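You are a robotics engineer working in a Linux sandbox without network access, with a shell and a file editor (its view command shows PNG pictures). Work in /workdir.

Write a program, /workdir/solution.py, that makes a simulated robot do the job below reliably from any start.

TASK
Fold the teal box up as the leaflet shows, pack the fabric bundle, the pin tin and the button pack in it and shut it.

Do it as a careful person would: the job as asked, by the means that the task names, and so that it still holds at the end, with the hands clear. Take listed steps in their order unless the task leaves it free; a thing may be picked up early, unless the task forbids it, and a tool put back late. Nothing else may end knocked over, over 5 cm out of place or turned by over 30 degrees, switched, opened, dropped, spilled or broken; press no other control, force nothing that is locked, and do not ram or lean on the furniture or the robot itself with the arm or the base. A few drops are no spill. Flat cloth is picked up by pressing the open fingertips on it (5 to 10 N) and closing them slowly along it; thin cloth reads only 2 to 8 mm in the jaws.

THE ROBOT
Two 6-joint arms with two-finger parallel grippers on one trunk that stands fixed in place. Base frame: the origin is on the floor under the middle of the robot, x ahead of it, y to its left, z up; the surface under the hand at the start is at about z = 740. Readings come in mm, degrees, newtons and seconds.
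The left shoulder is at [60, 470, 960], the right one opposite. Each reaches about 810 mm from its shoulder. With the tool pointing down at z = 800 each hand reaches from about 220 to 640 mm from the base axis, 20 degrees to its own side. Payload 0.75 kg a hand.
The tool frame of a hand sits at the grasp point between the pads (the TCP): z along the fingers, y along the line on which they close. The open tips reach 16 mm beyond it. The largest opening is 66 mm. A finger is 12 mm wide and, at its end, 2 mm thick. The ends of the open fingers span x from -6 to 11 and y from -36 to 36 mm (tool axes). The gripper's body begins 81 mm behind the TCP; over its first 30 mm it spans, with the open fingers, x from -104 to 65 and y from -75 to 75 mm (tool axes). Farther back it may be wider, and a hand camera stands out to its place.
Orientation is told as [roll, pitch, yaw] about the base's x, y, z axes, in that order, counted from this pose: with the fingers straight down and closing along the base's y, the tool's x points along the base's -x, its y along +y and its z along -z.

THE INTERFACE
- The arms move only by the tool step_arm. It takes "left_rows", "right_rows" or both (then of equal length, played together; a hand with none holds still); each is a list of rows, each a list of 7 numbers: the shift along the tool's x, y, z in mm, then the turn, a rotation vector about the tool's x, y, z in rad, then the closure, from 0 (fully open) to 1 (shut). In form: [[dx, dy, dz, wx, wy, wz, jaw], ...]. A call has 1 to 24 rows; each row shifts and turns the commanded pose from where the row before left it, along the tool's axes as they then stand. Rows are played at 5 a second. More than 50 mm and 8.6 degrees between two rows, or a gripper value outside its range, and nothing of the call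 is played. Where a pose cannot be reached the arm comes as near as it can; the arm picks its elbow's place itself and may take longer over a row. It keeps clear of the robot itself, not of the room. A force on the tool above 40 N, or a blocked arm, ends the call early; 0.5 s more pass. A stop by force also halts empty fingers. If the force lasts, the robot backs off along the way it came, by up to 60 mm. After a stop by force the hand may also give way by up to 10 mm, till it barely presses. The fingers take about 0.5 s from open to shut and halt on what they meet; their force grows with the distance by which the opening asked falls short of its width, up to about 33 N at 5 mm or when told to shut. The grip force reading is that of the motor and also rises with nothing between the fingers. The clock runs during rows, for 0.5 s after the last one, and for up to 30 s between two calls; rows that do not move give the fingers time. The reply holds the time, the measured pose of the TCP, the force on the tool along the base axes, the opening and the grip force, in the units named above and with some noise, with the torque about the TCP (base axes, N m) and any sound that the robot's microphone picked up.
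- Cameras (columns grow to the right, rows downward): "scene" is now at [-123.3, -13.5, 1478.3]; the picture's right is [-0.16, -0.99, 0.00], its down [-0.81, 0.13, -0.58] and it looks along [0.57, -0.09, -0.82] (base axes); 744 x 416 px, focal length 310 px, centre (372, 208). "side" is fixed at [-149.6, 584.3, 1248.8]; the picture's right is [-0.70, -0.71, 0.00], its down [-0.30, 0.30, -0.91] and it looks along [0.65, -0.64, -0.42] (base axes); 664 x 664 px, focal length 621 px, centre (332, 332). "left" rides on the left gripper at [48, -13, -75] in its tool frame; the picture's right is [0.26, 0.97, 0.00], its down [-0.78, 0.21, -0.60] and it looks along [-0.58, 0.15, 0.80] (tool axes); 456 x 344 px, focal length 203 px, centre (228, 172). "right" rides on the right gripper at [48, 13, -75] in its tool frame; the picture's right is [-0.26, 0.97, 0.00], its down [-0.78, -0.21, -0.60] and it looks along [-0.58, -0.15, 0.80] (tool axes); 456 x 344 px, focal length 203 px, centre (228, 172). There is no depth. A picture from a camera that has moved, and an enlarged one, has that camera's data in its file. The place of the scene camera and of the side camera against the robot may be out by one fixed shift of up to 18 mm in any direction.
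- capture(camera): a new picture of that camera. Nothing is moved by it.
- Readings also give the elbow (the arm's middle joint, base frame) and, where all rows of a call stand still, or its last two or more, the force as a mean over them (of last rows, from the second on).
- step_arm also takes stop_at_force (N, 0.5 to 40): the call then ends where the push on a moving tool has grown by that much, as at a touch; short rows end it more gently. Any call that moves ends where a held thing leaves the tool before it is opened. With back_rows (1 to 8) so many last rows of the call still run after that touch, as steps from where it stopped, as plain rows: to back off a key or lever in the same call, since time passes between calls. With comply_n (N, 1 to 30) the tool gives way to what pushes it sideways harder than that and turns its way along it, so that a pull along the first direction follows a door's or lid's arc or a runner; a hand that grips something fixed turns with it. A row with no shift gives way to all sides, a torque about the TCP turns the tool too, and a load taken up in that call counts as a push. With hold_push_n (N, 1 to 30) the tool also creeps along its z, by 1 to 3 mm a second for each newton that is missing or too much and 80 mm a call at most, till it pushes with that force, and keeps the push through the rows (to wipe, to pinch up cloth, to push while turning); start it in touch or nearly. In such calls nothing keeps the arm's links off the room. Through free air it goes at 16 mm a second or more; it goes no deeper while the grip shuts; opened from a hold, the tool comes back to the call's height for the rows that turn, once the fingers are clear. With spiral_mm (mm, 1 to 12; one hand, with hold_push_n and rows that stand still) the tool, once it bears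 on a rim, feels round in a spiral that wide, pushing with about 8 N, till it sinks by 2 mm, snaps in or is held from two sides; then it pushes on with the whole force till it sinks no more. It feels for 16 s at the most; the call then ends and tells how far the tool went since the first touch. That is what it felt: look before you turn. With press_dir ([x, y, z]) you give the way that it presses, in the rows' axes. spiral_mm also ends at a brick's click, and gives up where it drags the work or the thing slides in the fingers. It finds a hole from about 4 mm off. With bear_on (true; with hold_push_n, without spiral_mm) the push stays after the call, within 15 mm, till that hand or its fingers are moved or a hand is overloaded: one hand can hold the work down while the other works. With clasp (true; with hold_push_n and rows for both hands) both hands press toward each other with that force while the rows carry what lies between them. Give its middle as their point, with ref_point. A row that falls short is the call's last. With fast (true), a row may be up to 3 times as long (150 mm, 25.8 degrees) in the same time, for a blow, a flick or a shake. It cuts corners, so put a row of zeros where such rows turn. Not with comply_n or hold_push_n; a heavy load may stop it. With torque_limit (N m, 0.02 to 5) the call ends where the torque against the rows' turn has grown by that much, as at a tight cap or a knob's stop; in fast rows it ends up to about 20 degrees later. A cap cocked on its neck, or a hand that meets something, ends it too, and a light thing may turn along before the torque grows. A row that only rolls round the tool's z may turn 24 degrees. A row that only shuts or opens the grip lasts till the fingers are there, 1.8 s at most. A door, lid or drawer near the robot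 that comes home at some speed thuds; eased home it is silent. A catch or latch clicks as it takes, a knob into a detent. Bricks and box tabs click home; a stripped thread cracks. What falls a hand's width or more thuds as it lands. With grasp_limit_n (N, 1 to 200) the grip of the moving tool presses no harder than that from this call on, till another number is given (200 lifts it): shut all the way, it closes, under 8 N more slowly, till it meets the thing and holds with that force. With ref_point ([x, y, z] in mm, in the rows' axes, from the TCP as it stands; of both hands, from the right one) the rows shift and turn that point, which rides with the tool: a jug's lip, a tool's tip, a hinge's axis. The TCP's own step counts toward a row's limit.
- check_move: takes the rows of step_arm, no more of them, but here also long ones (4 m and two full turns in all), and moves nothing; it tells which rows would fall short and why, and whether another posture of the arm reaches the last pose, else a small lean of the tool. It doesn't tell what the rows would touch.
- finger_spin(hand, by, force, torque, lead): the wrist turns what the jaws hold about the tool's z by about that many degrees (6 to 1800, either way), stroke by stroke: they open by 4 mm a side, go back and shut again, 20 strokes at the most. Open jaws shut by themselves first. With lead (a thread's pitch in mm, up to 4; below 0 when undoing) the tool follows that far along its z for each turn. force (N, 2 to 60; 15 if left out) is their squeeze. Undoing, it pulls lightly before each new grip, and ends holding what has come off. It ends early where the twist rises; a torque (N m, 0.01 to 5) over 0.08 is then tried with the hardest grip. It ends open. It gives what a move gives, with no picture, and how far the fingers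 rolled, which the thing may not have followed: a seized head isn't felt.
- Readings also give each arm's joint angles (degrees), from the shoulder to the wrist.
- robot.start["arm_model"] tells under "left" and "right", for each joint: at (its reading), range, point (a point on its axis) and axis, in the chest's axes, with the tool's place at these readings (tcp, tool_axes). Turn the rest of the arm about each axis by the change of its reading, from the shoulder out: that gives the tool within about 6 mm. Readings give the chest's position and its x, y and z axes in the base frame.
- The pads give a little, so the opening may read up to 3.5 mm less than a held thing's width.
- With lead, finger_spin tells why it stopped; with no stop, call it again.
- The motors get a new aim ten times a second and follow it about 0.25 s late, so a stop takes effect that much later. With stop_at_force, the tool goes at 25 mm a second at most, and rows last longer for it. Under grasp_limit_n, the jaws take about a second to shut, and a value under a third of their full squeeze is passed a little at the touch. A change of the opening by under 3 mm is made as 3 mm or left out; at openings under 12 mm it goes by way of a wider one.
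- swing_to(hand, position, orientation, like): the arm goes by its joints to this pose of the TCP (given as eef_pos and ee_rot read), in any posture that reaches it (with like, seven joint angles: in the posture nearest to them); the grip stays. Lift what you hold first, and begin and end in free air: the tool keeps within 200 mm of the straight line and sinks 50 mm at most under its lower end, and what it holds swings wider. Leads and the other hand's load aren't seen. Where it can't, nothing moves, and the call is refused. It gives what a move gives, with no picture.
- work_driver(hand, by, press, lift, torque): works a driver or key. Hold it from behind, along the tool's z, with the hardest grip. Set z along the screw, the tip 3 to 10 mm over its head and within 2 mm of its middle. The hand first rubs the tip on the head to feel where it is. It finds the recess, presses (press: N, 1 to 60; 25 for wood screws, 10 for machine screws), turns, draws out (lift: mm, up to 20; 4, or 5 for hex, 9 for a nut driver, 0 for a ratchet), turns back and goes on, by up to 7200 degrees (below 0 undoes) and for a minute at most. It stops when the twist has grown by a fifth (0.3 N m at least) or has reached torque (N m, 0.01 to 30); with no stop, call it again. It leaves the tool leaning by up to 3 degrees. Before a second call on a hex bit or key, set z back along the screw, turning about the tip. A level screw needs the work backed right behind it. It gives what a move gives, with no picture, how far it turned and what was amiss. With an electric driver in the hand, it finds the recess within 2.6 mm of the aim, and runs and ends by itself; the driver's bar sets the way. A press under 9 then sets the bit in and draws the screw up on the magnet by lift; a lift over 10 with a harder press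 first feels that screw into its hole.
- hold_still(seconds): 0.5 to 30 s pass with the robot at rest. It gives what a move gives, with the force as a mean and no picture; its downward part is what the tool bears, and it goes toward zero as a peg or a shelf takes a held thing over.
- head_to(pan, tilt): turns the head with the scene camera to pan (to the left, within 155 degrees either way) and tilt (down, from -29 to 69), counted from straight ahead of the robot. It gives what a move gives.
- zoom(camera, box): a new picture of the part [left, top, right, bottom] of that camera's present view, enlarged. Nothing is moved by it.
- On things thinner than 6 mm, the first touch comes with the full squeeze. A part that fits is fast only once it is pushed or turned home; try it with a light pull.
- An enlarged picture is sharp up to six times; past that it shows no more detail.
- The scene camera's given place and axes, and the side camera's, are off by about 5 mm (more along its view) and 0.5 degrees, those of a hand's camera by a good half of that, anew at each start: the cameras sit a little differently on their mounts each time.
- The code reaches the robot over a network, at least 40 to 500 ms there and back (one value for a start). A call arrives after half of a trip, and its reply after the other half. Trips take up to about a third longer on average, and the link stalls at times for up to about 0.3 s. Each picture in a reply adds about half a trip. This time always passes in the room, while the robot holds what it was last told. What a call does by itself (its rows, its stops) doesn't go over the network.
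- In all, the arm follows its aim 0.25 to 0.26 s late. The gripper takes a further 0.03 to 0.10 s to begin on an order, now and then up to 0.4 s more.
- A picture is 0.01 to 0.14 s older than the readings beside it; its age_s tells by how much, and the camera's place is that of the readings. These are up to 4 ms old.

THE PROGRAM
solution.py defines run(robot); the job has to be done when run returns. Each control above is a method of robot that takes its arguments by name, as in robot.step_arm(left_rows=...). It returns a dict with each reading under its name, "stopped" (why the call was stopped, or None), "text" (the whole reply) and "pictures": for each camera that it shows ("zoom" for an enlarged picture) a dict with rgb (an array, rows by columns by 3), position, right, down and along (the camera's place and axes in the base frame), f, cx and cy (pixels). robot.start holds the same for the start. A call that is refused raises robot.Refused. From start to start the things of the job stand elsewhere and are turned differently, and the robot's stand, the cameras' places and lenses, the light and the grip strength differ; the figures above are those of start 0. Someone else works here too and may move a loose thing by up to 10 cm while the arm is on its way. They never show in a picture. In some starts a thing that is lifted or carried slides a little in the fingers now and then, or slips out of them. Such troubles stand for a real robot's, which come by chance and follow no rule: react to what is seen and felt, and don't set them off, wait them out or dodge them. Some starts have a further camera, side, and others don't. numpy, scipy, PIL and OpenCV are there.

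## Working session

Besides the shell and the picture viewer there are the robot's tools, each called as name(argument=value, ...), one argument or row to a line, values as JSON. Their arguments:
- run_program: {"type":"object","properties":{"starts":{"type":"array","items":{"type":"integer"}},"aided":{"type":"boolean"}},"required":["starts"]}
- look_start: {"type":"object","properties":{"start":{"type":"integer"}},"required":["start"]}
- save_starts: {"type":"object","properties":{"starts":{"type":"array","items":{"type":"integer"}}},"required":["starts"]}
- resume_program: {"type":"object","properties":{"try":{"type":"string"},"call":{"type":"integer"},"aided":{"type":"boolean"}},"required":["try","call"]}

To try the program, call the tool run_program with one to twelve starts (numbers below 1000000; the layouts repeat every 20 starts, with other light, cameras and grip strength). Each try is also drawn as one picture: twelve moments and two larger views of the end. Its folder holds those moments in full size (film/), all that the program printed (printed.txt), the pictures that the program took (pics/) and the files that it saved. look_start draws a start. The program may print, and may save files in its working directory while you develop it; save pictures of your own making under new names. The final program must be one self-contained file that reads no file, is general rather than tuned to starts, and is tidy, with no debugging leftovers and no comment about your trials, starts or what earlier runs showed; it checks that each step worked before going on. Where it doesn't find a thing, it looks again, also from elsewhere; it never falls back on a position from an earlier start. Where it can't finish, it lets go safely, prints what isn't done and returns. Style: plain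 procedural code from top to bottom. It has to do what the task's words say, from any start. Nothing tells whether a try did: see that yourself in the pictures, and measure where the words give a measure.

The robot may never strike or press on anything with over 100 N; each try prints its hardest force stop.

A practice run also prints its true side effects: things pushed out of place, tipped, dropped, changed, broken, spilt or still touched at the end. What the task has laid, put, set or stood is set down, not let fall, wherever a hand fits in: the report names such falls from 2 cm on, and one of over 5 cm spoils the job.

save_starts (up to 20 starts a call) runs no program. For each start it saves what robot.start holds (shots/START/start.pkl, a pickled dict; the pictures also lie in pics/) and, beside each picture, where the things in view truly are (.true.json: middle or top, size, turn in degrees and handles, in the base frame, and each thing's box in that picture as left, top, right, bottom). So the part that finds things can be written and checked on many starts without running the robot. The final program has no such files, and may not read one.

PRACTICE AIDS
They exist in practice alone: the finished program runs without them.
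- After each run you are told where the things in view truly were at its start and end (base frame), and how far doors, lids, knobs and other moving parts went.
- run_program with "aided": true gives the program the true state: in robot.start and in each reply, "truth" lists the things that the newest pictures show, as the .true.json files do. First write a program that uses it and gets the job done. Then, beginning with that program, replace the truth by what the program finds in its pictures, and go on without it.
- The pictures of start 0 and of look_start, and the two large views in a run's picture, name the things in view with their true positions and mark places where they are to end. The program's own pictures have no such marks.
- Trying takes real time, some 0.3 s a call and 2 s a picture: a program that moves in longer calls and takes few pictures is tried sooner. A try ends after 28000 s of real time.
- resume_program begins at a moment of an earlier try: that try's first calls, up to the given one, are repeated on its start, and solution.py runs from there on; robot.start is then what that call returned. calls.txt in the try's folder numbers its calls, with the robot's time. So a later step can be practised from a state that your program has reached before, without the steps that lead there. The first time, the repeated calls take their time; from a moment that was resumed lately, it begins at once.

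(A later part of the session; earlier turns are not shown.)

```bash
cd /workdir && cat dev/fold.py
```

```text
# ---------------------------------------------------------------- hands on the box

SIDES = {1: "near", -1: "far"}
ENDS = {-1: "front", 1: "back"}
SIDE_HINGE = 81.5
WALL = 51.0
FRONT_HINGE = -86.6
FRONT_LENGTH = 106.4
SANDWICH = -83.3
LID_HINGE = 137.4
LID_LENGTH = 163.4
WING_HINGE = 77.2
EAR_IN = 74
LATCHED = {"front": 90, "top": 81, "inner": 99, "near side": 89, "far side": 89, "near front ear": 90, "far front ear": 90}
FRONT_SPOT = np.array([400.0, 5.0, np.radians(195)])
LID_SPOT = np.array([400.0, 15.0, np.radians(182)])


def on_box(*p):
    return state["box"][0] + state["box"][1] @ np.array(p, float)


def along_box(*v):
    return state["box"][1] @ np.array(v, float)


def folded(name):
    return state["fold"].get(name, 0.0)


def tool_on_box(lean_x, lean_y, across):
    """Tool axes whose top leans toward the box's +x and +y by these angles; the fingers close along `across`."""
    return axes(along_box(-np.tan(np.radians(lean_x)), -np.tan(np.radians(lean_y)), -1), along_box(*across))


def finger_at(point, R, gap, outward, depth=0):
    """The station that has the inner face of the finger on the `outward` side at `point`, `depth` above its end."""
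    side = np.sign(R[:, 1] @ outward)
    return point - side * R[:, 1] * (gap / 2 + 0.07 * depth) + depth * R[:, 2], R, gap


def lifted(station, by):
    return station[0] + [0, 0, by], *station[1:3]


def pushing(station, *force):
    return *station[:3], along_box(*force)


def aloft(hand, station, height, least=0):
    """A station `height` over the table above the given one, drawn in where the arm would be stretched out."""
    p, R, gap = lifted(station, max(least, TABLE + height - station[0][2]))
    return p + unit((SHOULDER[hand] - p) * [1, 1, 0]) * max(0, wrist_reach(hand, p, R) - 580), R, gap


def come_over(above=8, within=1.5, height=115, **stations):
    """Brings hands by a high way to `above` over their stations."""
    move(**{hand: aloft(hand, s, height, above) for hand, s in stations.items()}, swing=True, speed=45)
    move(**{hand: lifted(s, above) for hand, s in stations.items()}, within=within)


def park(*hands, height=120):
    """Takes the load off the hands, lifts them straight up and takes them out of the scene camera's way."""
    here = {hand: (*tip(hand), state[hand]["gap"]) for hand in hands}
    move(**{hand: [s, aloft(hand, s, height, 10)] for hand, s in here.items()}, speed=25)
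    move(**{hand: rest_station(hand) for hand in hands}, swing=True, speed=45)


def pin_station(hand, x, y, lean_x, lean_y, gap=6):
    return on_box(x, y, CARD + 1.5), tool_on_box(lean_x, lean_y, (1 if hand == "left" else -1, 0, 0)), gap


def hold_down(hand, station, force=18, sideways=0):
    """Presses the box onto the table, less hard after each stop for force in this step; returns the force."""
    force *= 0.85 ** state["force_stops"]
    state["holder"] = hand
    move(**{hand: [station, pushing(station, sideways, 0, -force)]}, speed=8)
    return force


def wait(seconds):
    note(robot.hold_still(seconds=seconds))


def let_go(hand, gap=36):
    p, R = tip(hand)
    move(**{hand: [(p, R, state[hand]["gap"])] + [(p, R, gap)] * 2}, grasp_limit_n=200)


def withdraw():
    """Loosens each grip, draws the fingers back along themselves and takes the hand away; the one that holds the box goes last."""
    state["carrying"] = False
    for _ in range(4):
        try:
            for hand in sorted(HANDS, key=lambda hand: hand == state["holder"]):
                if not at_rest(hand):
                    let_go(hand, min(OPENING, state["reply"][hand + "_width"] + 14))
                    p, R = tip(hand)
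                    move(**{hand: (p - 55 * R[:, 2], R, state[hand]["gap"])}, speed=12)
                    park(hand, height=150)
            return
        except Trouble:
            continue


def repeat_until(done, step, what, tries=3):
    """Does a step until it has worked; after a mishap it takes the hands away and looks at the whole box anew."""
    state["force_stops"] = 0
    for _ in range(tries):
        if done():
            return
        try:
            step()
        except Trouble as trouble:
            debug(f"MISHAP {trouble}"[:90])
            state["force_stops"] += "force" in str(trouble)
            print(f"A step failed and is taken up again: {trouble}")
            withdraw()
            locate(*state["loose"])
    if not done():
        raise Trouble(what)


# ---------------------------------------------------------------- sides and ears

def side_of(side):
    return SIDES[side] + " side"


def tip_up(side):
    """Pins the opposite side panel and tips the blank up by this side's edge, so that the pinned crease takes a set."""
    keep_at_spot(14)
    hand, other, y, lean, grip, top = ("right", "left", 0, 0, 5, 38) if side > 0 else ("left", "right", -20, -27, 3, 46)
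    R = tool_on_box(side * 9, lean, (-1, 0, 0))
    low = 0.4 - 5 * sind(lean)
    raised = WALL * sind(max(folded(side_of(side)), 0))
    depth = np.clip(raised - low, 0, 12)
    span = np.array([2 * SIDE_HINGE + np.sqrt(WALL ** 2 - raised ** 2), max(raised, low)])

    def edge(angle, inward=0, up=0, out=0):
        x, z = rz(np.radians(angle))[:2, :2] @ (span + [out, 0])
        station = finger_at(on_box(side * (x - SIDE_HINGE), y, z), R, 50, along_box(side, 0, 0), depth)
        return pushing(station, -side * (inward * cosd(angle) + up * sind(angle)), 0, up * cosd(angle) - inward * sind(angle))

    pin = pin_station(other, -side * 90, y, *((-8, -28) if side > 0 else (16, 8)))
    come_over(within=1, **{hand: edge(0, out=10), other: pin})
    force = hold_down(other, pin, 20)
    down = -3.0 * (depth < 12)
    move(**{hand: edge(0, 0, down, 10)}, speed=4)
    move(**{hand: [edge(0, grip / 2, down), edge(0, grip, down / 2)], other: pushing(pin, side * grip * 0.7, 0, -force)}, speed=3)
    move(**{hand: [edge(3, grip, 0.5)] + [edge(a, grip, 1.5) for a in np.linspace(12, top, 4)]}, speed=9)
    debug("tipped")
    wait(2)
    move(**{hand: [edge(top - 15, grip / 2), edge(top / 3, 1), edge(2, 1), edge(2, out=14)], other: pushing(pin, 0, 0, -force)}, speed=10)
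    park(*HANDS)
    locate("near side", "far side")


def fold_side(side):
    """Gets a finger under the raised edge of a side and folds it well past upright, for it springs back."""
    keep_at_spot(20)
    hand, other, y, lean = ("right", "left", 10, 15) if side > 0 else ("left", "right", -20, -28)
    R = tool_on_box(side * 10, lean, (-1, 0, 0))
    name, start = side_of(side), folded(side_of(side))
    first = np.clip(WALL * sind(start) - 0.4 - 5 * sind(abs(lean)), 0, 14)

    def against(angle, force=1.0, out=0):
        depth = np.interp(angle, [35, 60, 70, 90], [first, 14, 14, 0])
        point = on_box(*on_panel(name, {name: angle}, (side * np.interp(angle, [70, 90], [132.5, 116.5]), y, 0)))
        station = finger_at(point + along_box(side * out, 0, 0), R, 30 + 2 * out, along_box(side, 0, 0), depth)
        return pushing(station, -side * force * sind(max(angle, 60)), 0, force * cosd(max(angle, 60)))

    pin = pin_station(other, -35, -30, 0, -30) if side > 0 else pin_station(other, 50, -5, 15, 22)
    come_over(within=1, **{hand: against(start, 0, 10), other: pin})
    hold_down(other, pin, 16, side)
    move(**{hand: [pushing(against(start, 0, 10), 0, 0, -1), pushing(against(start), -side * 2, 0, -1)]}, speed=4)
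    move(**{hand: [against(a, 2 if a < 50 else 1) for a in np.linspace(start + 10, 150, 9)]}, speed=6)
    debug("side")
    wait(7)
    move(**{hand: [against(110, 0), against(85, 0), lifted(against(80, 0), 30)]}, speed=15)
    park(*HANDS)
    locate("near side", "far side", expect={name: 80})


def raise_sides():
    repeat_until(lambda: folded("far side") > 5, lambda: tip_up(1), "the far side can't be lifted", 5)
    repeat_until(lambda: folded("near side") > 5, lambda: tip_up(-1), "the near side can't be lifted", 4)
    for side in (-1, 1):
        repeat_until(lambda: folded(side_of(side)) > 70, lambda: fold_side(side), f"the {side_of(side)} isn't up")


def ear_of(side, end):
    return f"{SIDES[side]} {ENDS[end]} ear"


def ear_station(side, end, angle):
    """The outer finger low against an ear that is folded by `angle`."""
    ear = ear_of(side, end)
    R = tool_on_box(0 if end < 0 else 5, end * 22, (-1, 0, 0))
    point = on_box(*on_panel(ear, {side_of(side): 86, ear: angle}, (side * 96, end * 125, 0)))
    point = point + along_box(0, end * 5 * min(angle / 20, 1), 0)
    return pushing(finger_at(point, R, 30, along_box(side, 0, 0)), -0.5 * side * cosd(angle), -0.5 * end * sind(angle), 0)


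def fold_ears(end):
    """Sweeps those ears of one end that aren't in yet well past square, while the other hand holds the floor."""
    keep_at_spot(30)
    hand, other = ("left", "right") if end < 0 else ("right", "left")
    pin = pin_station(other, 0, 22, 0, 22, 46) if end < 0 else pin_station(other, 0, -30, 0, -25, 46)
    come_over(**{other: pin})
    hold_down(other, pin)
    for side in SIDES:
        if folded(ear_of(side, end)) < EAR_IN:
            wide = finger_at(on_box(side * 114, end * 124, 17), ear_station(side, end, 0)[1], 54, along_box(side, 0, 0))
            come_over(48, 3, 90, **{hand: wide})
            move(**{hand: [wide] + [ear_station(side, end, a) for a in (0, 25, 50, 75, 100, 120, 141)]}, speed=7)
            wait(5)
            move(**{hand: [ear_station(side, end, a)[:3] for a in (105, 70)] + [lifted(ear_station(side, end, 65), 60)]}, speed=15)
    park(*HANDS)
    ears = [ear_of(side, end) for side in SIDES]
    locate("near side", "far side", *[ear_of(side, end) for side in SIDES for end in ENDS], expect=dict.fromkeys(ears, 82))


def tuck_ears():
    for end in (1, -1, 1):
        repeat_until(lambda: min(folded(ear_of(side, end)) for side in SIDES) >= EAR_IN, lambda: fold_ears(end),
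                     f"the {ENDS[end]} ears aren't in")


# ---------------------------------------------------------------- the front wall

def near_wall_station(gap=0, x=SIDE_HINGE):
    return on_box(x, 30, 28), tool_on_box(0, 20, (-1, 0, 0)), gap


def pinch_near_wall():
    keep_at_spot(90)
    x = SIDE_HINGE + 26 / np.tan(np.radians(np.clip(folded("near side"), 60, 90)))
    come_over(50, 2, right=near_wall_station(50, x + 3))
    move(right=[near_wall_station(50, x + 3), near_wall_station(24, x)], speed=12, within=1.5)
    move(right=[near_wall_station(0, x)] * 4, grasp_limit_n=20)
    move(right=near_wall_station(), speed=3, within=1)
    if not 0.5 < state["reply"]["right_width"] < 8:
        raise Trouble("the near side isn't between the fingers")


def hold_tray():
    """Slides the tray by its near side to where the front is folded and holds it down there; returns the right hand's station.

    The slide ends toward the front, so that the joints' friction helps to bear the left hand's push."""
    if at_rest("right"):
        pinch_near_wall()
    note_box(FRONT_SPOT)
    held = near_wall_station()
    move(right=[goal("right")[:3], (held[0] + along_box(0, 10, 0), *held[1:]), held], speed=5, swivel=3)
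    hold_down("right", held, 20)
    locate("near side", expect={"near side": 90})
    return held


def raise_front():
    """Lifts the tray's front off the table, gets a finger under the front panels and folds them upright."""
    held = hold_tray()
    R = tool_on_box(0, -40, (0, -1, 0))

    def under(point, depth=0):
        return finger_at(point, R, OPENING, along_box(0, -1, 0), depth)

    def against(angle, force=0.6):
        depth = np.interp(angle, [46, 60], [16, 0])
        length = FRONT_LENGTH - np.interp(angle, [46, 60], [0, 20])
        point = on_box(*on_panel("front", {"front": angle}, (25, FRONT_HINGE - length, 0)))
        return pushing(under(point, depth), 0, force * sind(angle), force * cosd(angle))

    come_over(6, left=under(on_box(25, -206, 7)))
    move(right=(held[0] + [0, 0, 14], turn(along_box(np.radians(-5), 0, 0)) @ held[1], 0), speed=3, within=1.5)
    debug("lifted")
    move(left=[under(on_box(25, -206, 7)), under(on_box(25, -181, 7))], speed=5)
    move(left=against(10, 0), right=[held, pushing(held, 0, 0, -20)], speed=3)
    debug("lowered")
    move(left=[against(a) for a in (20, 33, 46, 60, 75, 89)], speed=7)
    debug("front up")
    wait(4)
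    move(left=[against(60, 0), under(on_box(25, -175, 120))], speed=15)
    park("left", height=150)
    locate("front", "top", "inner", "near side", "far side", expect={"front": 42, "near side": 90})


def roll_over():
    """Folds the wall top over the ears, with both sides held upright, and the inner wall down against the front wall."""
    held = hold_tray()

    def finger(x, y, z, gap, force=(0, 0, 0), lean=(-28, -24), roll=0):
        across = (-cosd(roll), -sind(roll), 0)
        return pushing(finger_at(on_box(x, y, z), tool_on_box(*lean, across), gap, -along_box(*across)), *force)

    press = (0, 0, -1.5)
    come_over(0, 2, 130, left=finger(-50, -180, 56, 66))
    move(left=[finger(-50, -140, 58, 66, (0, 0.5, 0)), finger(-50, -110, 71, 66, (0, 0.7, 0)), finger(-48, -93, 71, 66, (0, 1.2, 0))],
         right=pushing(held, -2.5, -2.2, -20), speed=5)
    debug("wall up")
    move(left=[finger(-23, -91, 70, 64, (1, 1.2, 0))] * 2, speed=4)
    debug("side in")
    move(left=[finger(-23, -70, 66, 64, (1, 1, -1)), finger(-23, -60, 58, 64, (1, 0.5, -2))], speed=3)
    debug("top over")
    locate("top", "inner", expect={"front": 91, "top": 35, "near side": 92, "far side": 92, "near front ear": 90, "far front ear": 90})
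    if folded("top") + folded("inner") < 40:
        raise Trouble("the wall top doesn't fold")
    move(left=[finger(-38, -60, 56, 66, press), finger(-38, -60, 54, 66, press, (-24, -22), 10), finger(-44, -60, 54, 66, press, (-18, -18), 45),
               finger(-44, -60, 52, 56, press, (-8, -12), 90)], right=pushing(held, 0, -1, -20), speed=5)
    debug("rolled")
    move(left=[finger(-44, -57, 42, 44, press, (-6, -10), 90), finger(-44, -56, 34, 36, press, (-6, -6), 90),
               finger(-44, -56, 20, 34, press, (-6, -2), 90), finger(-44, -56, 6, 33, (0, 0, -1), (-6, 0), 90)], speed=4)
    debug("floor")
    move(left=[finger(-44, -64, 6, 25, lean=(-6, 0), roll=90), finger(-44, -72, 6, 17, lean=(-6, 0), roll=90)], speed=2)
    squeeze_walls()


def squeeze_walls():
    """Squeezes the inner wall against the front wall, so that its tabs stand over their slots, then holds it lightly."""
    station = (on_box(-44, SANDWICH, 6), tool_on_box(-6, 0, (0, -1, 0)), 0)
    for force in (18, 28, 28):
        move(left=[station] * 6, grasp_limit_n=force)
        debug(f"squeezed {force}")
        if state["reply"]["left_width"] < 11:
            move(left=[pushing(station, 0, 0, -3)] * 2, grasp_limit_n=6)
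            return
    raise Trouble("the inner wall doesn't come upright")


def press_tabs_home():
    state["holder"] = "left"
    let_go("right")
    park("right")
    locate("front", "top", "inner", "near side", "far side", expect={"front": 90, "top": 75, "inner": 103, "near side": 90, "far side": 89})
< truncated lines 337-343 >
...f"press {most}")
        if state["clicks"] >= clicks + 2:
            break
    park("right", height=100)
    let_go("left", 40)
    park("left")
    locate("front", "top", "inner", "near side", "far side", expect=LATCHED)


def latched():
    """Unless the tabs hold it, the front wall springs back."""
    return folded("front") > 84 and folded("top") + folded("inner") > 140


def close_front():
    repeat_until(lambda: folded("front") > 20, raise_front, "the front wall can't be raised")
    repeat_until(latched, lambda: (roll_over(), press_tabs_home()), "the front wall isn't latched", 4)
    state["fold"].update(LATCHED)
    state["loose"] = [name for name in CREASES if name not in LATCHED]


# ---------------------------------------------------------------- back wall, wings and flap

def on_lid(x, length, above=0, back=None, lid=None):
    """A point `length` from the lid's crease and `above` its middle plane, on the side that ends up inside."""
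    angles = {"back": folded("back") if back is None else back, "lid": folded("lid") if lid is None else lid}
    return on_box(*on_panel("lid", angles, (x, LID_HINGE + length, CARD / 2 + above)))


def tool_on_lid(rise, skew=0, roll=0):
    """Tool axes that point down along a panel rising by `rise` and close across its faces."""
    up, face = along_box(0, cosd(rise), sind(rise)), along_box(0, -sind(rise), cosd(rise))
    return turn(up * np.radians(roll)) @ axes(-cosd(skew) * up - sind(skew) * along_box(1, 0, 0), face)


def locate_lid(*more, expect={}):
    locate("back", "lid", "flap", "near back ear", "far back ear", *more, expect=expect)


def front_wall_station(box, gap=0, tilt=0):
    """The left fingers round the finished front wall of a box, tipped by `tilt` about its front edge."""
    origin, B = box
    T, edge = rx(np.radians(tilt)), np.array([0, -88.0, 0])
    return origin + B @ (edge + T @ ([0, SANDWICH, 14] - edge)), B @ T @ axes([0, 0, -1], (0, -1, 0)), gap


def pinch_front_wall():
    """Takes the tray by its front wall and slides it to where the lid is folded."""
    if not at_rest("left"):
        park("left")
    state["holder"] = "left"
    come_over(60, left=front_wall_station(state["box"], 40))
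    move(left=[front_wall_station(state["box"], 40), front_wall_station(state["box"], 22)], speed=12, within=1)
    move(left=[front_wall_station(state["box"])] * 4, grasp_limit_n=20)
    if not 4 < state["reply"]["left_width"] < 18:
        raise Trouble("the front wall isn't between the fingers")
    move(left=front_wall_station(blank_frame(LID_SPOT)), speed=8, swivel=3, within=1.5)
    note_box(LID_SPOT)


def keep_tray_at_spot():
    """Slides the open tray back by its front wall, if it has strayed."""
    if off_spot(box_place(), LID_SPOT) > 30 and folded("back") + folded("lid") < 100:
        pinch_front_wall()
        let_go("left")
        park("left")
        locate_lid()


def lift_lid():
    """Tips the tray so that the lid leaves the table, and sets it down again with a finger under the lid."""
    def hook(y, z):
        return finger_at(on_box(0, y, z), tool_on_box(0, 48, (0, -1, 0)), 60, along_box(0, 1, 0))

    pinch_front_wall()
    move(left=front_wall_station(state["box"], tilt=18), speed=4, swivel=4, within=1.5)
    debug("tilted")
    move(right=hook(385, 70), swing=True)
    move(right=[hook(372, 10), hook(318, 10), hook(315, 50)], speed=10)
    move(left=pushing(front_wall_station(state["box"]), 0, 0, -10), speed=4)
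    debug("down")
    move(right=[hook(300, 90), hook(268, 118), hook(236, 137)], speed=10)
    wait(2)
    debug("hooked")
    move(right=[hook(272, 112), hook(305, 85), hook(330, 45), hook(385, 45)], speed=15)
    let_go("left")
    park(*HANDS)
    locate_lid(expect={"back": 8, "lid": 18})


def pin_tray():
    if not at_rest("left"):
        return
    keep_tray_at_spot()
    pin = pin_station("left", 0, 35, 0, -32, OPENING)
    come_over(8, 2, left=pin)
    hold_down("left", pin, 20)


def reach_for_lid(station):
    """Brings the right hand to a station beyond the lid's end by a way that stays behind the lid."""
    move(right=(station[0] + along_box(0, 40, 40), *station[1:3]), swing=True)
    move(right=station, within=3)


def leave_lid():
    p, R = tip("right")
    move(right=(p + along_box(0, 30, 30), R, state["right"]["gap"]))
    move(right=rest_station("right"), swing=True, speed=45)


def raise_back():
    """Pinches the lid and pulls it up taut, which folds the back wall rather than the lid's weaker crease."""
    pin_tray()
    back, lid = folded("back"), folded("lid")

    def grip(back, lid, gap=0, pull=0, length=150):
        station = on_lid(0, length, 0, back, lid), tool_on_lid(max(back + lid, 24), 16), gap
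        return pushing(station, 0, pull * cosd(back + lid), pull * sind(back + lid))

    reach_for_lid(grip(back, lid, 56, length=228))
    move(right=[grip(back, lid, 50), grip(back, lid, 14)], speed=15, within=2)
    move(right=[grip(back, lid)] * 3, grasp_limit_n=200)
    move(right=[grip(b, 12, pull=4) for b in np.linspace(back + 15, 91, 4)], speed=10)
    debug("back up")
    wait(4)
    move(right=[grip(70, 15), grip(48, 18), grip(48, 18, 50), grip(42, 18, 50)], speed=12)
    move(right=grip(42, 18, 56, length=228), speed=20)
    leave_lid()
    locate_lid(expect={"back": 38, "lid": 15})


def behind(point, rise, gap, finger, force=0):
    return pushing(finger_at(point, tool_on_box(0, 90 - rise, (0, -1, 0)), gap, along_box(0, 0, finger)), 0, -force, 0)


def under_lid(back, lid):
    """The right hand's stations from under the lid to where it has pushed the back wall most of the way up."""
    steps = zip(np.linspace(back, 90, 4)[1:3], (66, 58), (20, 22), (44, 64))
    rising = [behind(on_lid(0, length, -2.5, angle, lid + 2), rise, gap, 1, 0.4) for angle, length, rise, gap in steps]
    return [behind(on_lid(0, 75, -14, back, lid), 18, 14, 1)] + rising


def reach_behind(station):
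    move(right=(station[0] + along_box(0, 130, 60), *station[1:3]), swing=True)
    move(right=[(station[0] + along_box(0, 70, 0), *station[1:3]), station], within=3)


def prop_lid():
    """Tips the tray to get a finger under a sunken lid, sets it down and pushes the back wall up again."""
    pinch_front_wall()
    move(left=front_wall_station(state["box"], tilt=18), speed=4, swivel=4, within=1.5)
    way = under_lid(32, 12)
    reach_behind(way[0])
    debug("under")
    move(left=pushing(front_wall_station(state["box"]), 0, 0, -10), speed=4)
    debug("down")
    move(right=way, speed=7)
    debug("propped")
    wait(3)
    move(right=way[::-1] + [(way[0][0] + along_box(0, 110, 0), *way[0][1:3])], speed=12)
    let_go("left")
    park(*HANDS)
    locate_lid(expect={"back": 35, "lid": 12})


def lid_up():
    return folded("back") > 22 and folded("back") + folded("lid") > 32


def raise_lid():
    """Raises the back wall with the lid, and again whenever they have been pushed down."""
    if lid_up():
        return
    if folded("flap") < 45:
        repeat_until(lambda: folded("back") + folded("lid") > 17, lift_lid, "the lid can't be lifted off the table")
    repeat_until(lid_up, raise_back if folded("flap") < 45 else prop_lid, "the back wall can't be raised")


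def wing_of(side):
    return SIDES[side] + " wing"


def pinch_panel(name, station):
    move(right=[station] * 4, grasp_limit_n=8)
    if state["reply"]["right_width"] < 1:
        raise Trouble(f"the {name} isn't between the fingers")


def roll_wing(side):
    """Pinches a wing and turns it about its crease; it lifts the lid a little with it, for a lid that is pushed down stays down."""
    raise_lid()
    pin_tray()
    back, lid, start = folded("back"), folded("lid"), folded(wing_of(side))

    def wing(angle, gap=0, length=126, out=32):
        lift = 2 * (angle > start)
        point = on_lid(side * (WING_HINGE + out * cosd(angle)), length, out * sind(angle), back + lift, lid + lift)
        return point, tool_on_lid(back + lid + 2 * lift, side * 27 * (max(angle, 0) / 132) ** 1.5, -side * angle), gap

    reach_for_lid(wing(start, 50, 225, 40))
    move(right=[wing(start, 50, 160, 40), wing(start, 30)], speed=25, within=2)
    pinch_panel(wing_of(side), wing(start))
    move(right=[wing(a) for a in np.linspace(start, 132, 6)], speed=6)
    debug("wing rolled")
    wait(5)
    move(right=[wing(108), wing(88), wing(83, 20), wing(78, 20), wing(78, 20, 165), wing(78, 20, 225)], speed=15, grasp_limit_n=200)
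    leave_lid()
    locate_lid(wing_of(side), expect={wing_of(side): 72})


def close_wing(side):
    """Lifts the lid a little on one finger and shuts the half-folded wing onto it with the other, like a book."""
    if folded(wing_of(side)) < 74:
        roll_wing(side)
    raise_lid()
    pin_tray()
    back, lid, start = folded("back"), folded("lid"), folded(wing_of(side))
    if start < 50:
        raise Trouble(f"the {wing_of(side)} hasn't turned with the fingers")

    def jaws(rear, roll, skew, gap, lift=0, length=120):
        out, above = rear + rz(np.radians(-roll))[:2, :2] @ [5, gap / 2]
        point = on_lid(side * (WING_HINGE + out), length, above, back + lift / 2, lid + lift / 2)
        return point, tool_on_lid(back + lid + lift, side * skew, side * roll), gap

    def book(angle, gap=0):
        roll = min(50, 90 - angle / 2)
        out, above = rz(np.radians(angle))[:2, :2] @ [np.interp(angle, [75, 110], [35, 30]), -CARD / 2]
        width = (above + CARD / 2) / cosd(roll)
        return jaws((out - width * sind(roll), -CARD / 2), roll, min(25, 0.8 * roll), max(gap, width), max(7, 48 - back - lid))

    beyond, around = (jaws((-24, -19), 60, 8, OPENING, 0, length) for length in (225, 120))
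    reach_for_lid(beyond)
    move(right=around, speed=20, within=2)
    debug("round wing")
    move(right=[book(start, OPENING)] + [book(angle) for angle in np.linspace(start, 161, 6)], speed=5, swivel=4, grasp_limit_n=12)
    debug("swept")
    wait(4)
    move(right=[book(130, 40), book(100, OPENING), around, beyond], speed=15, swivel=4, grasp_limit_n=200)
    leave_lid()
    locate_lid(wing_of(side), expect={wing_of(side): 92})


def fold_flap():
    """Pinches the flap and turns it about its crease, likewise lifting the lid a little."""
    raise_lid()
    pin_tray()
    back, lid, start = folded("back"), folded("lid"), folded("flap")

    def flap(angle, gap=0, out=26):
        lift = 1.5 * (angle > start)
        point = on_lid(0, LID_LENGTH + out * cosd(angle), out * sind(angle), back + lift, lid + lift)
        return point, tool_on_lid(back + lid + 2 * lift + angle, 15 + 25 * (angle / 120) ** 2), gap

    reach_for_lid(flap(start, 50, 70))
    move(right=flap(start, 30), speed=20, within=2)
    pinch_panel("flap", flap(start))
    move(right=[flap(a) for a in np.linspace(start, 120, 5)], speed=6)
    debug("flap")
    wait(4)
    move(right=[flap(95), flap(78), flap(73, 20), flap(68, 24), flap(68, 24, 70)], speed=15, grasp_limit_n=200)
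    move(right=lifted(goal("right"), 40))
    leave_lid()
    locate_lid(expect={"flap": 67})


def prepare_lid():
    raise_lid()
    for side in SIDES:
        repeat_until(lambda: folded(wing_of(side)) > 83, lambda: close_wing(side), f"the {wing_of(side)} doesn't stay folded", 4)
    repeat_until(lambda: folded("flap") > 55, fold_flap, "the flap doesn't stay folded")
    park("left")
    locate_lid()


# ---------------------------------------------------------------- shutting

def cradle(ajar, force, back_off=0):
    """The lower right finger behind the upright back wall, the upper one on the lid, which is `ajar` degrees open."""
    rise = np.degrees(np.arccos((1.5 - 1.5 * sind(ajar) + 16.4 * cosd(ajar)) / 64)) - ajar
    return behind(on_box(0, 89 + back_off, 36), rise, 64, -1, force)


def cradle_lid():
    """Pushes the back wall upright and the lid over the tray, while the left fingers keep the tray from sliding."""
    state["holder"] = "left"
    back = max(folded("back"), 32)
    lid = max(folded("back") + folded("lid"), 44) - back
    R = tool_on_box(0, -45, (0, -1, 0))
    come_over(0, 3, 95, left=(on_box(0, -105, 44), R, 0))
    move(left=(on_box(0, -90.5, 44), R, 0), speed=10, within=1)
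    way = under_lid(back, lid) if lid < 30 else [cradle(55, 0, 75)]
    reach_behind(way[0])
    debug("behind")
    move(right=way, speed=7)
    debug("risen")
    move(right=[cradle(ajar, 0.8) for ajar in np.linspace(60 if lid < 30 else 50, 28, 4)], speed=6, swivel=3)
    debug("cradled")
    move(right=cradle(28, 0.3), left=[(on_box(0, -120, 70), R, 0), (on_box(0, -135, 130), R, 0)])


def shut_lid():
    """One left finger pushes the flap in; the other leads the lid down, and goes on alone once the flap is behind the wall."""
    def on_flap(ajar, angle, lean, force=0, out=0):
        point = on_panel("flap", {"back": 90, "lid": 90 - ajar, "flap": angle}, (0, LID_HINGE + LID_LENGTH + 22, -out))
        return pushing(finger_at(on_box(*point), tool_on_box(0, -lean, (0, -1, 0)), 38, along_box(0, -1, 0)), 0, force * cosd(20), -force * sind(20))

    raise_lid()
    keep_tray_at_spot()
    cradle_lid()
    flap = folded("flap")
    move(left=on_flap(31, flap, 30, out=14), within=1.5)
    debug("at flap")
    move(right=[cradle(28, 0.3), cradle(28, 1.5), cradle(28, 2), cradle(28, 2)],
         left=[on_flap(31, flap, 30), on_flap(31, flap + 7, 30, 1.5), on_flap(30, 90, 25, 2), on_flap(28, 102, 14, 2)], speed=4, swivel=3)
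    debug("flap in")
    move(left=[on_flap(22, 102, 15, 2), on_flap(16, 100, 21, 2), on_flap(11, 98, 26, 2)], speed=4, swivel=3)
    debug("lowered")
    move(right=cradle(28, 0.8), left=[on_shut_lid(10, 12, 40), on_shut_lid(10, 12, 60), pushing(on_shut_lid(0, 12, 60), 0, 0, -4)], speed=4, swivel=4)
    debug("pressed")
    move(right=cradle(28, 0, 50))
    park(*HANDS)
    locate("back", "lid", expect={"back": 88, "lid": 92, "flap": 88})


def on_shut_lid(ajar, lean, gap):
    return finger_at(on_lid(0, 130, -CARD / 2, 90, 90 - ajar), tool_on_box(0, -lean, (0, -1, 0)), gap, along_box(0, 1, 0))


def press_lid():
    come_over(0, 2, 120, left=on_shut_lid(25, 20, 0))
    move(left=[on_shut_lid(10, 20, 0), pushing(on_shut_lid(0, 20, 0), 0, 0, -6)], speed=5)
    debug("pressed")
    park("left")
    locate("back", "lid", expect={"back": 88, "lid": 92})


def close_box():
    repeat_until(lambda: folded("back") > 80 and folded("lid") > 70, shut_lid, "the lid doesn't go in")
    repeat_until(lambda: folded("back") + folded("lid") > 177, press_lid, "the lid isn't quite shut")
    if min(folded(name) for name in ("flap", "near wing", "far wing")) < 60:
        raise Trouble("the flap or a wing sticks out")


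def keep_at_spot(within):
    """Slides the box back to where both hands reach it, if it has strayed."""
    for _ in range(3):
        if off_spot(box_place()) < within:
            return
        drag_blank(box_place())
        locate(expect_place=SPOT)
    raise Trouble("the box can't be slid to where both hands reach it")
```

```bash
cd /workdir && cat dev/base.py
```

```text
import itertools
import re

import numpy as np
import cv2
from scipy import ndimage
from scipy.optimize import least_squares
from scipy.spatial.transform import Rotation

HANDS = ("left", "right")
TABLE = 740.0
DOWN = np.diag([-1.0, 1.0, -1.0])

robot = None
state = {}


class Trouble(Exception):
    pass


# ---------------------------------------------------------------- small geometry

def turn(v):
    return cv2.Rodrigues(np.asarray(v, float))[0]


def turn_of(R):
    return Rotation.from_matrix(R).as_rotvec()


def rx(a):
    c, s = np.cos(a), np.sin(a)
    return np.array([[1, 0, 0], [0, c, -s], [0, s, c]])


def ry(a):
    c, s = np.cos(a), np.sin(a)
    return np.array([[c, 0, s], [0, 1, 0], [-s, 0, c]])


def rz(a):
    c, s = np.cos(a), np.sin(a)
    return np.array([[c, -s, 0], [s, c, 0], [0, 0, 1]])


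def unit(v):
    v = np.asarray(v, float)
    return v / np.linalg.norm(v)


def wrap(a):
    return (a + np.pi) % (2 * np.pi) - np.pi


def sind(a):
    return np.sin(np.radians(a))


def cosd(a):
    return np.cos(np.radians(a))


# ---------------------------------------------------------------- arm model

SHOULDER = {"left": np.array([60.0, 470.0, 960.0]), "right": np.array([60.0, -470.0, 960.0])}
UPPER_ARM = np.array([59.55, 0.0, 300.0])
FOREARM = 300.0
HAND = 199.7
FLANGE = np.array([[0, 0, 1.0], [0, 1, 0], [-1, 0, 0]])
TIP = np.array([3.0, 0.0, 16.0])
OPENING = 66.0
STIFFNESS = np.array([43, 265, 227, 10.4, 37, 10.4])
LIMITS = np.radians([[-175, -104, 2, -175, -105, -175], [175, 70, 178, 175, 126, 175]])


def chain(hand, q):
    """Elbow, wrist, TCP and tool axes for the joint angles q."""
    upper = rz(q[0]) @ ry(q[1])
    elbow = SHOULDER[hand] + upper @ UPPER_ARM
    fore = upper @ ry(q[2] - np.pi / 2)
    wrist = elbow + FOREARM * fore[:, 0]
    R = fore @ rx(q[3]) @ ry(q[4]) @ rx(q[5]) @ FLANGE
    return elbow, wrist, wrist + HAND * R[:, 2], R


def push_lead(hand, q, push):
    """How far the aim must lead each joint for the fingertips to push with a force and a torque (N, N mm)."""
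    elbow, wrist, p, R = chain(hand, q)
    p = p + R @ TIP
    across = rz(q[0])[:, 1]
    fore = unit(wrist - elbow)
    joints = [(SHOULDER[hand], [0, 0, 1]), (SHOULDER[hand], across), (elbow, across), (wrist, fore),
              (wrist, turn(fore * q[3]) @ across), (wrist, R[:, 2])]
    return np.array([(np.cross(p - at, push[:3]) + push[3:]) @ axis for at, axis in joints]) / 1000 / STIFFNESS


def joints_for(hand, p, R, like):
    """Joint angles of a TCP pose, in the wrist posture nearest to `like`; None if out of reach."""
    w = p - HAND * R[:, 2] - SHOULDER[hand]
    out = np.hypot(w[0], w[1])
    d = np.hypot(out, w[2])
    a = np.linalg.norm(UPPER_ARM)
    if d > a + FOREARM - 0.01:
        return None
    q0 = np.arctan2(w[1], w[0])
    rise = np.arctan2(w[2], out)
    q1 = np.pi / 2 - rise - np.arccos((a * a + d * d - FOREARM ** 2) / (2 * a * d)) - np.arctan2(UPPER_ARM[0], UPPER_ARM[2])
    dip = np.arccos((FOREARM ** 2 + d * d - a * a) / (2 * FOREARM * d)) - rise
    M = (rz(q0) @ ry(dip)).T @ R @ FLANGE.T
    wrist = np.array([np.arctan2(M[1, 0], -M[2, 0]), np.arccos(np.clip(M[0, 0], -1, 1)), np.arctan2(M[0, 1], M[0, 2])])
    both = [like[3:] + wrap(w - like[3:]) for w in (wrist, wrist * [1, -1, 1] + [np.pi, 0, np.pi])]
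    return np.r_[q0, q1, dip - q1 + np.pi / 2, min(both, key=lambda w: np.abs(w - like[3:]).sum())]


def read_pose(hand, reply):
    R = Rotation.from_euler("xyz", reply[hand + "_ee_rot"], degrees=True).as_matrix() @ DOWN
    return np.array(reply[hand + "_eef_pos"], float), R


def read_joints(hand, reply):
    mirror = [-1, 1, 1, 1, 1, 1] if hand == "left" else [1, 1, 1, 1, 1, 1]
    told = np.radians(np.array(reply[hand + "_joint angles"])[[0, 1, 3, 4, 5, 6]]) * mirror
    if hand == "left":
        told[[3, 5]] *= -1
    q = joints_for(hand, *read_pose(hand, reply), told)
    return told if q is None or abs(told[4]) < 0.1 else q


def tip_pose(hand, q):
    """Where the point between the fingertips truly is at the read joint angles q."""
    arm = state[hand]
    _, _, p, R = chain(hand, q + arm["offset"])
    return p + arm["shift"] + R @ TIP, R


def tip_joints(hand, p, R, like):
    arm = state[hand]
    q = joints_for(hand, p - arm["shift"] - R @ TIP, R, like + arm["offset"])
    return None if q is None else q - arm["offset"]


def tip(hand):
    return tip_pose(hand, state[hand]["q"])


def joint_load(hand, q):
    """Share of its usual gravity load that each joint bears; friction grows with it."""
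    elbow, wrist, p, _ = chain(hand, q)
    out = np.array([np.cos(q[0]), np.sin(q[0]), 0])
    e, w, g = ((x - SHOULDER[hand]) @ out for x in (elbow, wrist, (wrist + p) / 2))
    shoulder = (0.85 * e + 0.45 * w + 0.9 * g) / 815
    bend = (0.45 * (w - e) + 0.9 * (g - e)) / 365
    return np.array([1, 0.25 + 0.75 * shoulder, 0.25 + 0.75 * bend, 1, 1, 1])


# ---------------------------------------------------------------- moving

def begin(the_robot):
    global robot
    robot = the_robot
    state.update(reply=robot.start, fold={}, loose=CREASES, clicks=0, holder=None, force_stops=0, carrying=False, items={}, tried=[], set_down=set())
    for hand in HANDS:
        q = read_joints(hand, robot.start)
        state[hand] = dict(q=q, goal=q, aim=read_pose(hand, robot.start), gap=OPENING, push=np.zeros(6), way=np.zeros(6), trim=np.zeros(6),
                           lag=np.radians([[0.18, 0.8, 0.55, 0.0, 0.48, 0.3], [-0.18, -1.3, -0.85, -0.5, -0.48, 0.0]]),
                           offset=np.zeros(6), shift=np.zeros(3), mount=np.zeros(6))


def note(reply):
    state["reply"] = reply
    state["clicks"] += reply.get("heard", "").count("click")
    for hand in HANDS:
        state[hand]["q"] = read_joints(hand, reply)


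def joint_lead(hand, q, way):
    """How far the aim must lead each joint to overcome its friction."""
    lag = state[hand]["lag"]
    return (lag.mean(0) + way * (lag[0] - lag[1]) / 2) * joint_load(hand, q)


def row_to(hand, q, gap, push):
    """The row that takes the aim to where the joints come to stand at q."""
    arm = state[hand]
    way = np.clip(arm["way"] + (q - arm["goal"]) / np.radians([0.1, 0.15, 0.25, 0.3, 0.3, 0.3]), -1, 1)
    arm["trim"] = arm["trim"] * np.clip(1 - np.abs(way - arm["way"]), 0, 1) * np.exp(-np.abs(q - arm["goal"]) / 0.2)
    arm.update(way=way, goal=q, gap=gap, push=push)
    _, _, p, R = chain(hand, q + joint_lead(hand, q, way) + push_lead(hand, q, push) + arm["trim"])
    p0, R0 = arm["aim"]
    arm["aim"] = (p, R)
    return np.r_[R0.T @ (p - p0), turn_of(R0.T @ R), np.clip(1 - gap / OPENING, 0, 1)]


def split_row(row, n):
    step = turn(row[3:6] / n)
    rows, shift = [], row[:3] / n
    for _ in range(n):
        rows.append([float(x) for x in np.r_[shift, row[3:6] / n, row[6]]])
        shift = step.T @ shift
    return rows


def take_up(hand):
    """After a call that ended early: goes on from where the hand stands."""
    state[hand].update(goal=state[hand]["q"], aim=read_pose(hand, state["reply"]), way=np.zeros(6), trim=np.zeros(6), push=np.zeros(6))


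def play(tracks, **options):
    """Plays lists of (joint angles, finger gap, push), of equal length for both hands; returns why it ended early."""
    rows, owner = {hand: [] for hand in tracks}, []
    for index, points in enumerate(zip(*tracks.values())):
        long = [row_to(hand, *point) for hand, point in zip(tracks, points)]
        n = max(1 + int(max(np.linalg.norm(r[:3]) / 49, np.linalg.norm(r[3:6]) / 0.148)) for r in long)
        owner += [index] * n
        for hand, row in zip(tracks, long):
            rows[hand] += split_row(row, n)
    for k in range(0, len(owner), 24):
        note(robot.step_arm(**{hand + "_rows": rows[hand][k:k + 24] for hand in rows}, **options))
        short = [key + str(value) for key, value in state["reply"].items() if "out of reach" in key]
        stopped = state["reply"]["stopped"] or (short[0] if short else None)
        if stopped:
            held = {hand: [(state[hand]["goal"], state[hand]["gap"], state[hand]["push"])] * (owner[-1] + 1) for hand in HANDS}
            for hand in HANDS:
                take_up(hand)
            row = re.search(r"row (\d+)", stopped)
            if "left the tool" in stopped and not state["carrying"]:
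                rest = owner[min(k + int(row.group(1)), len(owner) - 1)] if row else owner[-1]
                return play({hand: tracks.get(hand, held[hand])[rest:] for hand in HANDS}, **options)
            return stopped
    return None


def goal(hand):
    return (*tip_pose(hand, state[hand]["goal"]), state[hand]["gap"], state[hand]["push"])


def lay_out(paths, speed, swivel):
    """Joint tracks along straight lines through the stations (tip point, tool axes, finger gap)."""
    last = {hand: goal(hand) for hand in paths}
    q = {hand: state[hand]["goal"] for hand in paths}
    tracks = {hand: [] for hand in paths}
    for k in range(max(map(len, paths.values()))):
        ends = {hand: path[min(k, len(path) - 1)] for hand, path in paths.items()}
        ends = {hand: (*end[:3], np.concatenate([*end[3:], np.zeros(6)])[:6]) for hand, end in ends.items()}
        twist = {hand: turn_of(last[hand][1].T @ ends[hand][1]) for hand in paths}
        n = max(1 + int(max(np.linalg.norm(ends[h][0] - last[h][0]) / speed, np.linalg.norm(twist[h]) / np.radians(swivel),
                            np.linalg.norm((ends[h][3] - last[h][3])[:3]) / 4)) for h in paths)
        for hand in paths:
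            (p0, R0, g0, f0), (p1, _, g1, f1) = last[hand], ends[hand]
            for s in np.arange(1, n + 1) / n:
                q[hand] = tip_joints(hand, p0 + s * (p1 - p0), R0 @ turn(s * twist[hand]), q[hand])
                if q[hand] is None or (q[hand] < LIMITS[0]).any() or (q[hand] > LIMITS[1]).any():
                    raise Trouble(f"the {hand} hand can't reach {np.round(p1)}")
                tracks[hand].append((q[hand], g0 + s * (g1 - g0), f0 + s * (f1 - f0)))
        last = ends
    return tracks


def learn_friction(hand):
    arm = state[hand]
    aim = joints_for(hand, *arm["aim"], arm["q"])
    if aim is None:
        return
    seen = (aim - arm["q"]) / joint_load(hand, arm["q"])
    for j in range(6):
        if abs(arm["way"][j]) == 1:
            side = int(arm["way"][j] < 0)
            arm["lag"][side, j] += 0.3 * np.clip(seen[j] - arm["lag"][side, j], -0.012, 0.012)


def settle(hands, within=1.0, tries=4):
    """Corrects the aim in free air until the fingertips stand where they should."""
    for _ in range(tries):
        tracks = {}
        for hand in hands:
            arm = state[hand]
            if np.linalg.norm(tip(hand)[0] - goal(hand)[0]) <= within:
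                continue
            miss = arm["goal"] - arm["q"]
            acts = np.abs(miss) > np.radians([0.04, 0.04, 0.06, 0.12, 0.12, 0.5])
            same = miss * arm["way"] > 0
            before = joint_lead(hand, arm["goal"], arm["way"])
            arm["way"] = np.where(acts, np.sign(miss), arm["way"])
            change = joint_lead(hand, arm["goal"], arm["way"]) - before
            arm["trim"] = np.where(acts, np.where(same, arm["trim"] + miss - change, -0.12 * change), arm["trim"])
            tracks[hand] = [(arm["goal"], arm["gap"], arm["push"])] * 2
        if not tracks:
            return
        play(tracks)


def posture(hand, p, R):
    """The usual joint angles for a pose of the fingertips; None if there are none."""
    q = tip_joints(hand, p, R, np.radians([0, 0, 0, 0, 60, 0]))
    if q is not None and q[4] < 0 and abs(q[3]) > np.pi / 3:
        q = tip_joints(hand, p, R, q * [1, 1, 1, 1, -1, 1] + [0, 0, 0, np.pi, 0, np.pi])
    if q is not None:
        q = wrap(q)
    return None if q is None or (q < LIMITS[0]).any() or (q > LIMITS[1]).any() else q


def lay_out_by_joints(paths, speed):
    """Joint tracks that go from station to station with all joints turning evenly."""
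    last = {hand: (state[hand]["goal"], state[hand]["gap"]) for hand in paths}
    tracks = {hand: [] for hand in paths}
    for k in range(max(map(len, paths.values()))):
        ends = {}
        for hand, path in paths.items():
            p, R, gap = path[min(k, len(path) - 1)][:3]
            ends[hand] = (posture(hand, p, R), gap)
            if ends[hand][0] is None:
                raise Trouble(f"the {hand} hand can't reach {np.round(p)}")
        n = max(1 + int(max(np.linalg.norm(tip_pose(h, ends[h][0])[0] - tip_pose(h, last[h][0])[0]) / speed,
                            np.abs(ends[h][0] - last[h][0]).max() / 0.14)) for h in paths)
        for hand in paths:
            (q0, g0), (q1, g1) = last[hand], ends[hand]
            tracks[hand] += [(q0 + s * (q1 - q0), g0 + s * (g1 - g0), np.zeros(6)) for s in np.arange(1, n + 1) / n]
        last = ends
    return tracks


def move(speed=35, swivel=7, within=None, swing=False, **paths):
    """Takes the named hands through their stations, by `speed` mm and `swivel` degrees a row; other names go to step_arm."""
    options = {k: paths.pop(k) for k in list(paths) if k not in HANDS}
    paths = {hand: path if isinstance(path, list) else [path] for hand, path in paths.items()}
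    tracks = lay_out_by_joints(paths, speed) if swing else lay_out(paths, speed, swivel)
    if within:
        for track in tracks.values():
            track.append(track[-1])
    stopped = play(tracks, **options)
    if stopped:
        raise Trouble(stopped)
    if within:
        for hand in paths:
            learn_friction(hand)
        settle(list(paths), within)


def axes(along, across):
    """Tool axes with the fingers along `along` and closing as nearly as can be along `across`."""
    z = unit(along)
    y = unit(np.asarray(across, float) - z * (z @ across))
    return np.array([np.cross(y, z), y, z]).T


def leaning(hand, p, lean, roll=0):
    """Tool axes at p whose top leans toward the hand's own shoulder, rolled about the fingers."""
    heading = np.arctan2(*(p - SHOULDER[hand])[1::-1])
    return rz(heading) @ ry(np.radians(-lean)) @ DOWN @ rz(np.radians(roll))


def wrist_reach(hand, p, R):
    return np.linalg.norm(p - (HAND + TIP[2]) * R[:, 2] - SHOULDER[hand])


def felt_force(hand):
    """The force at the fingertips that explains best why the joints fall short of their goal."""
    arm = state[hand]
    leads = np.array([push_lead(hand, arm["goal"], f) for f in np.eye(6)[:3]]).T
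    return np.r_[np.linalg.lstsq(leads, arm["goal"] - arm["q"], rcond=None)[0], 0, 0, 0]
```

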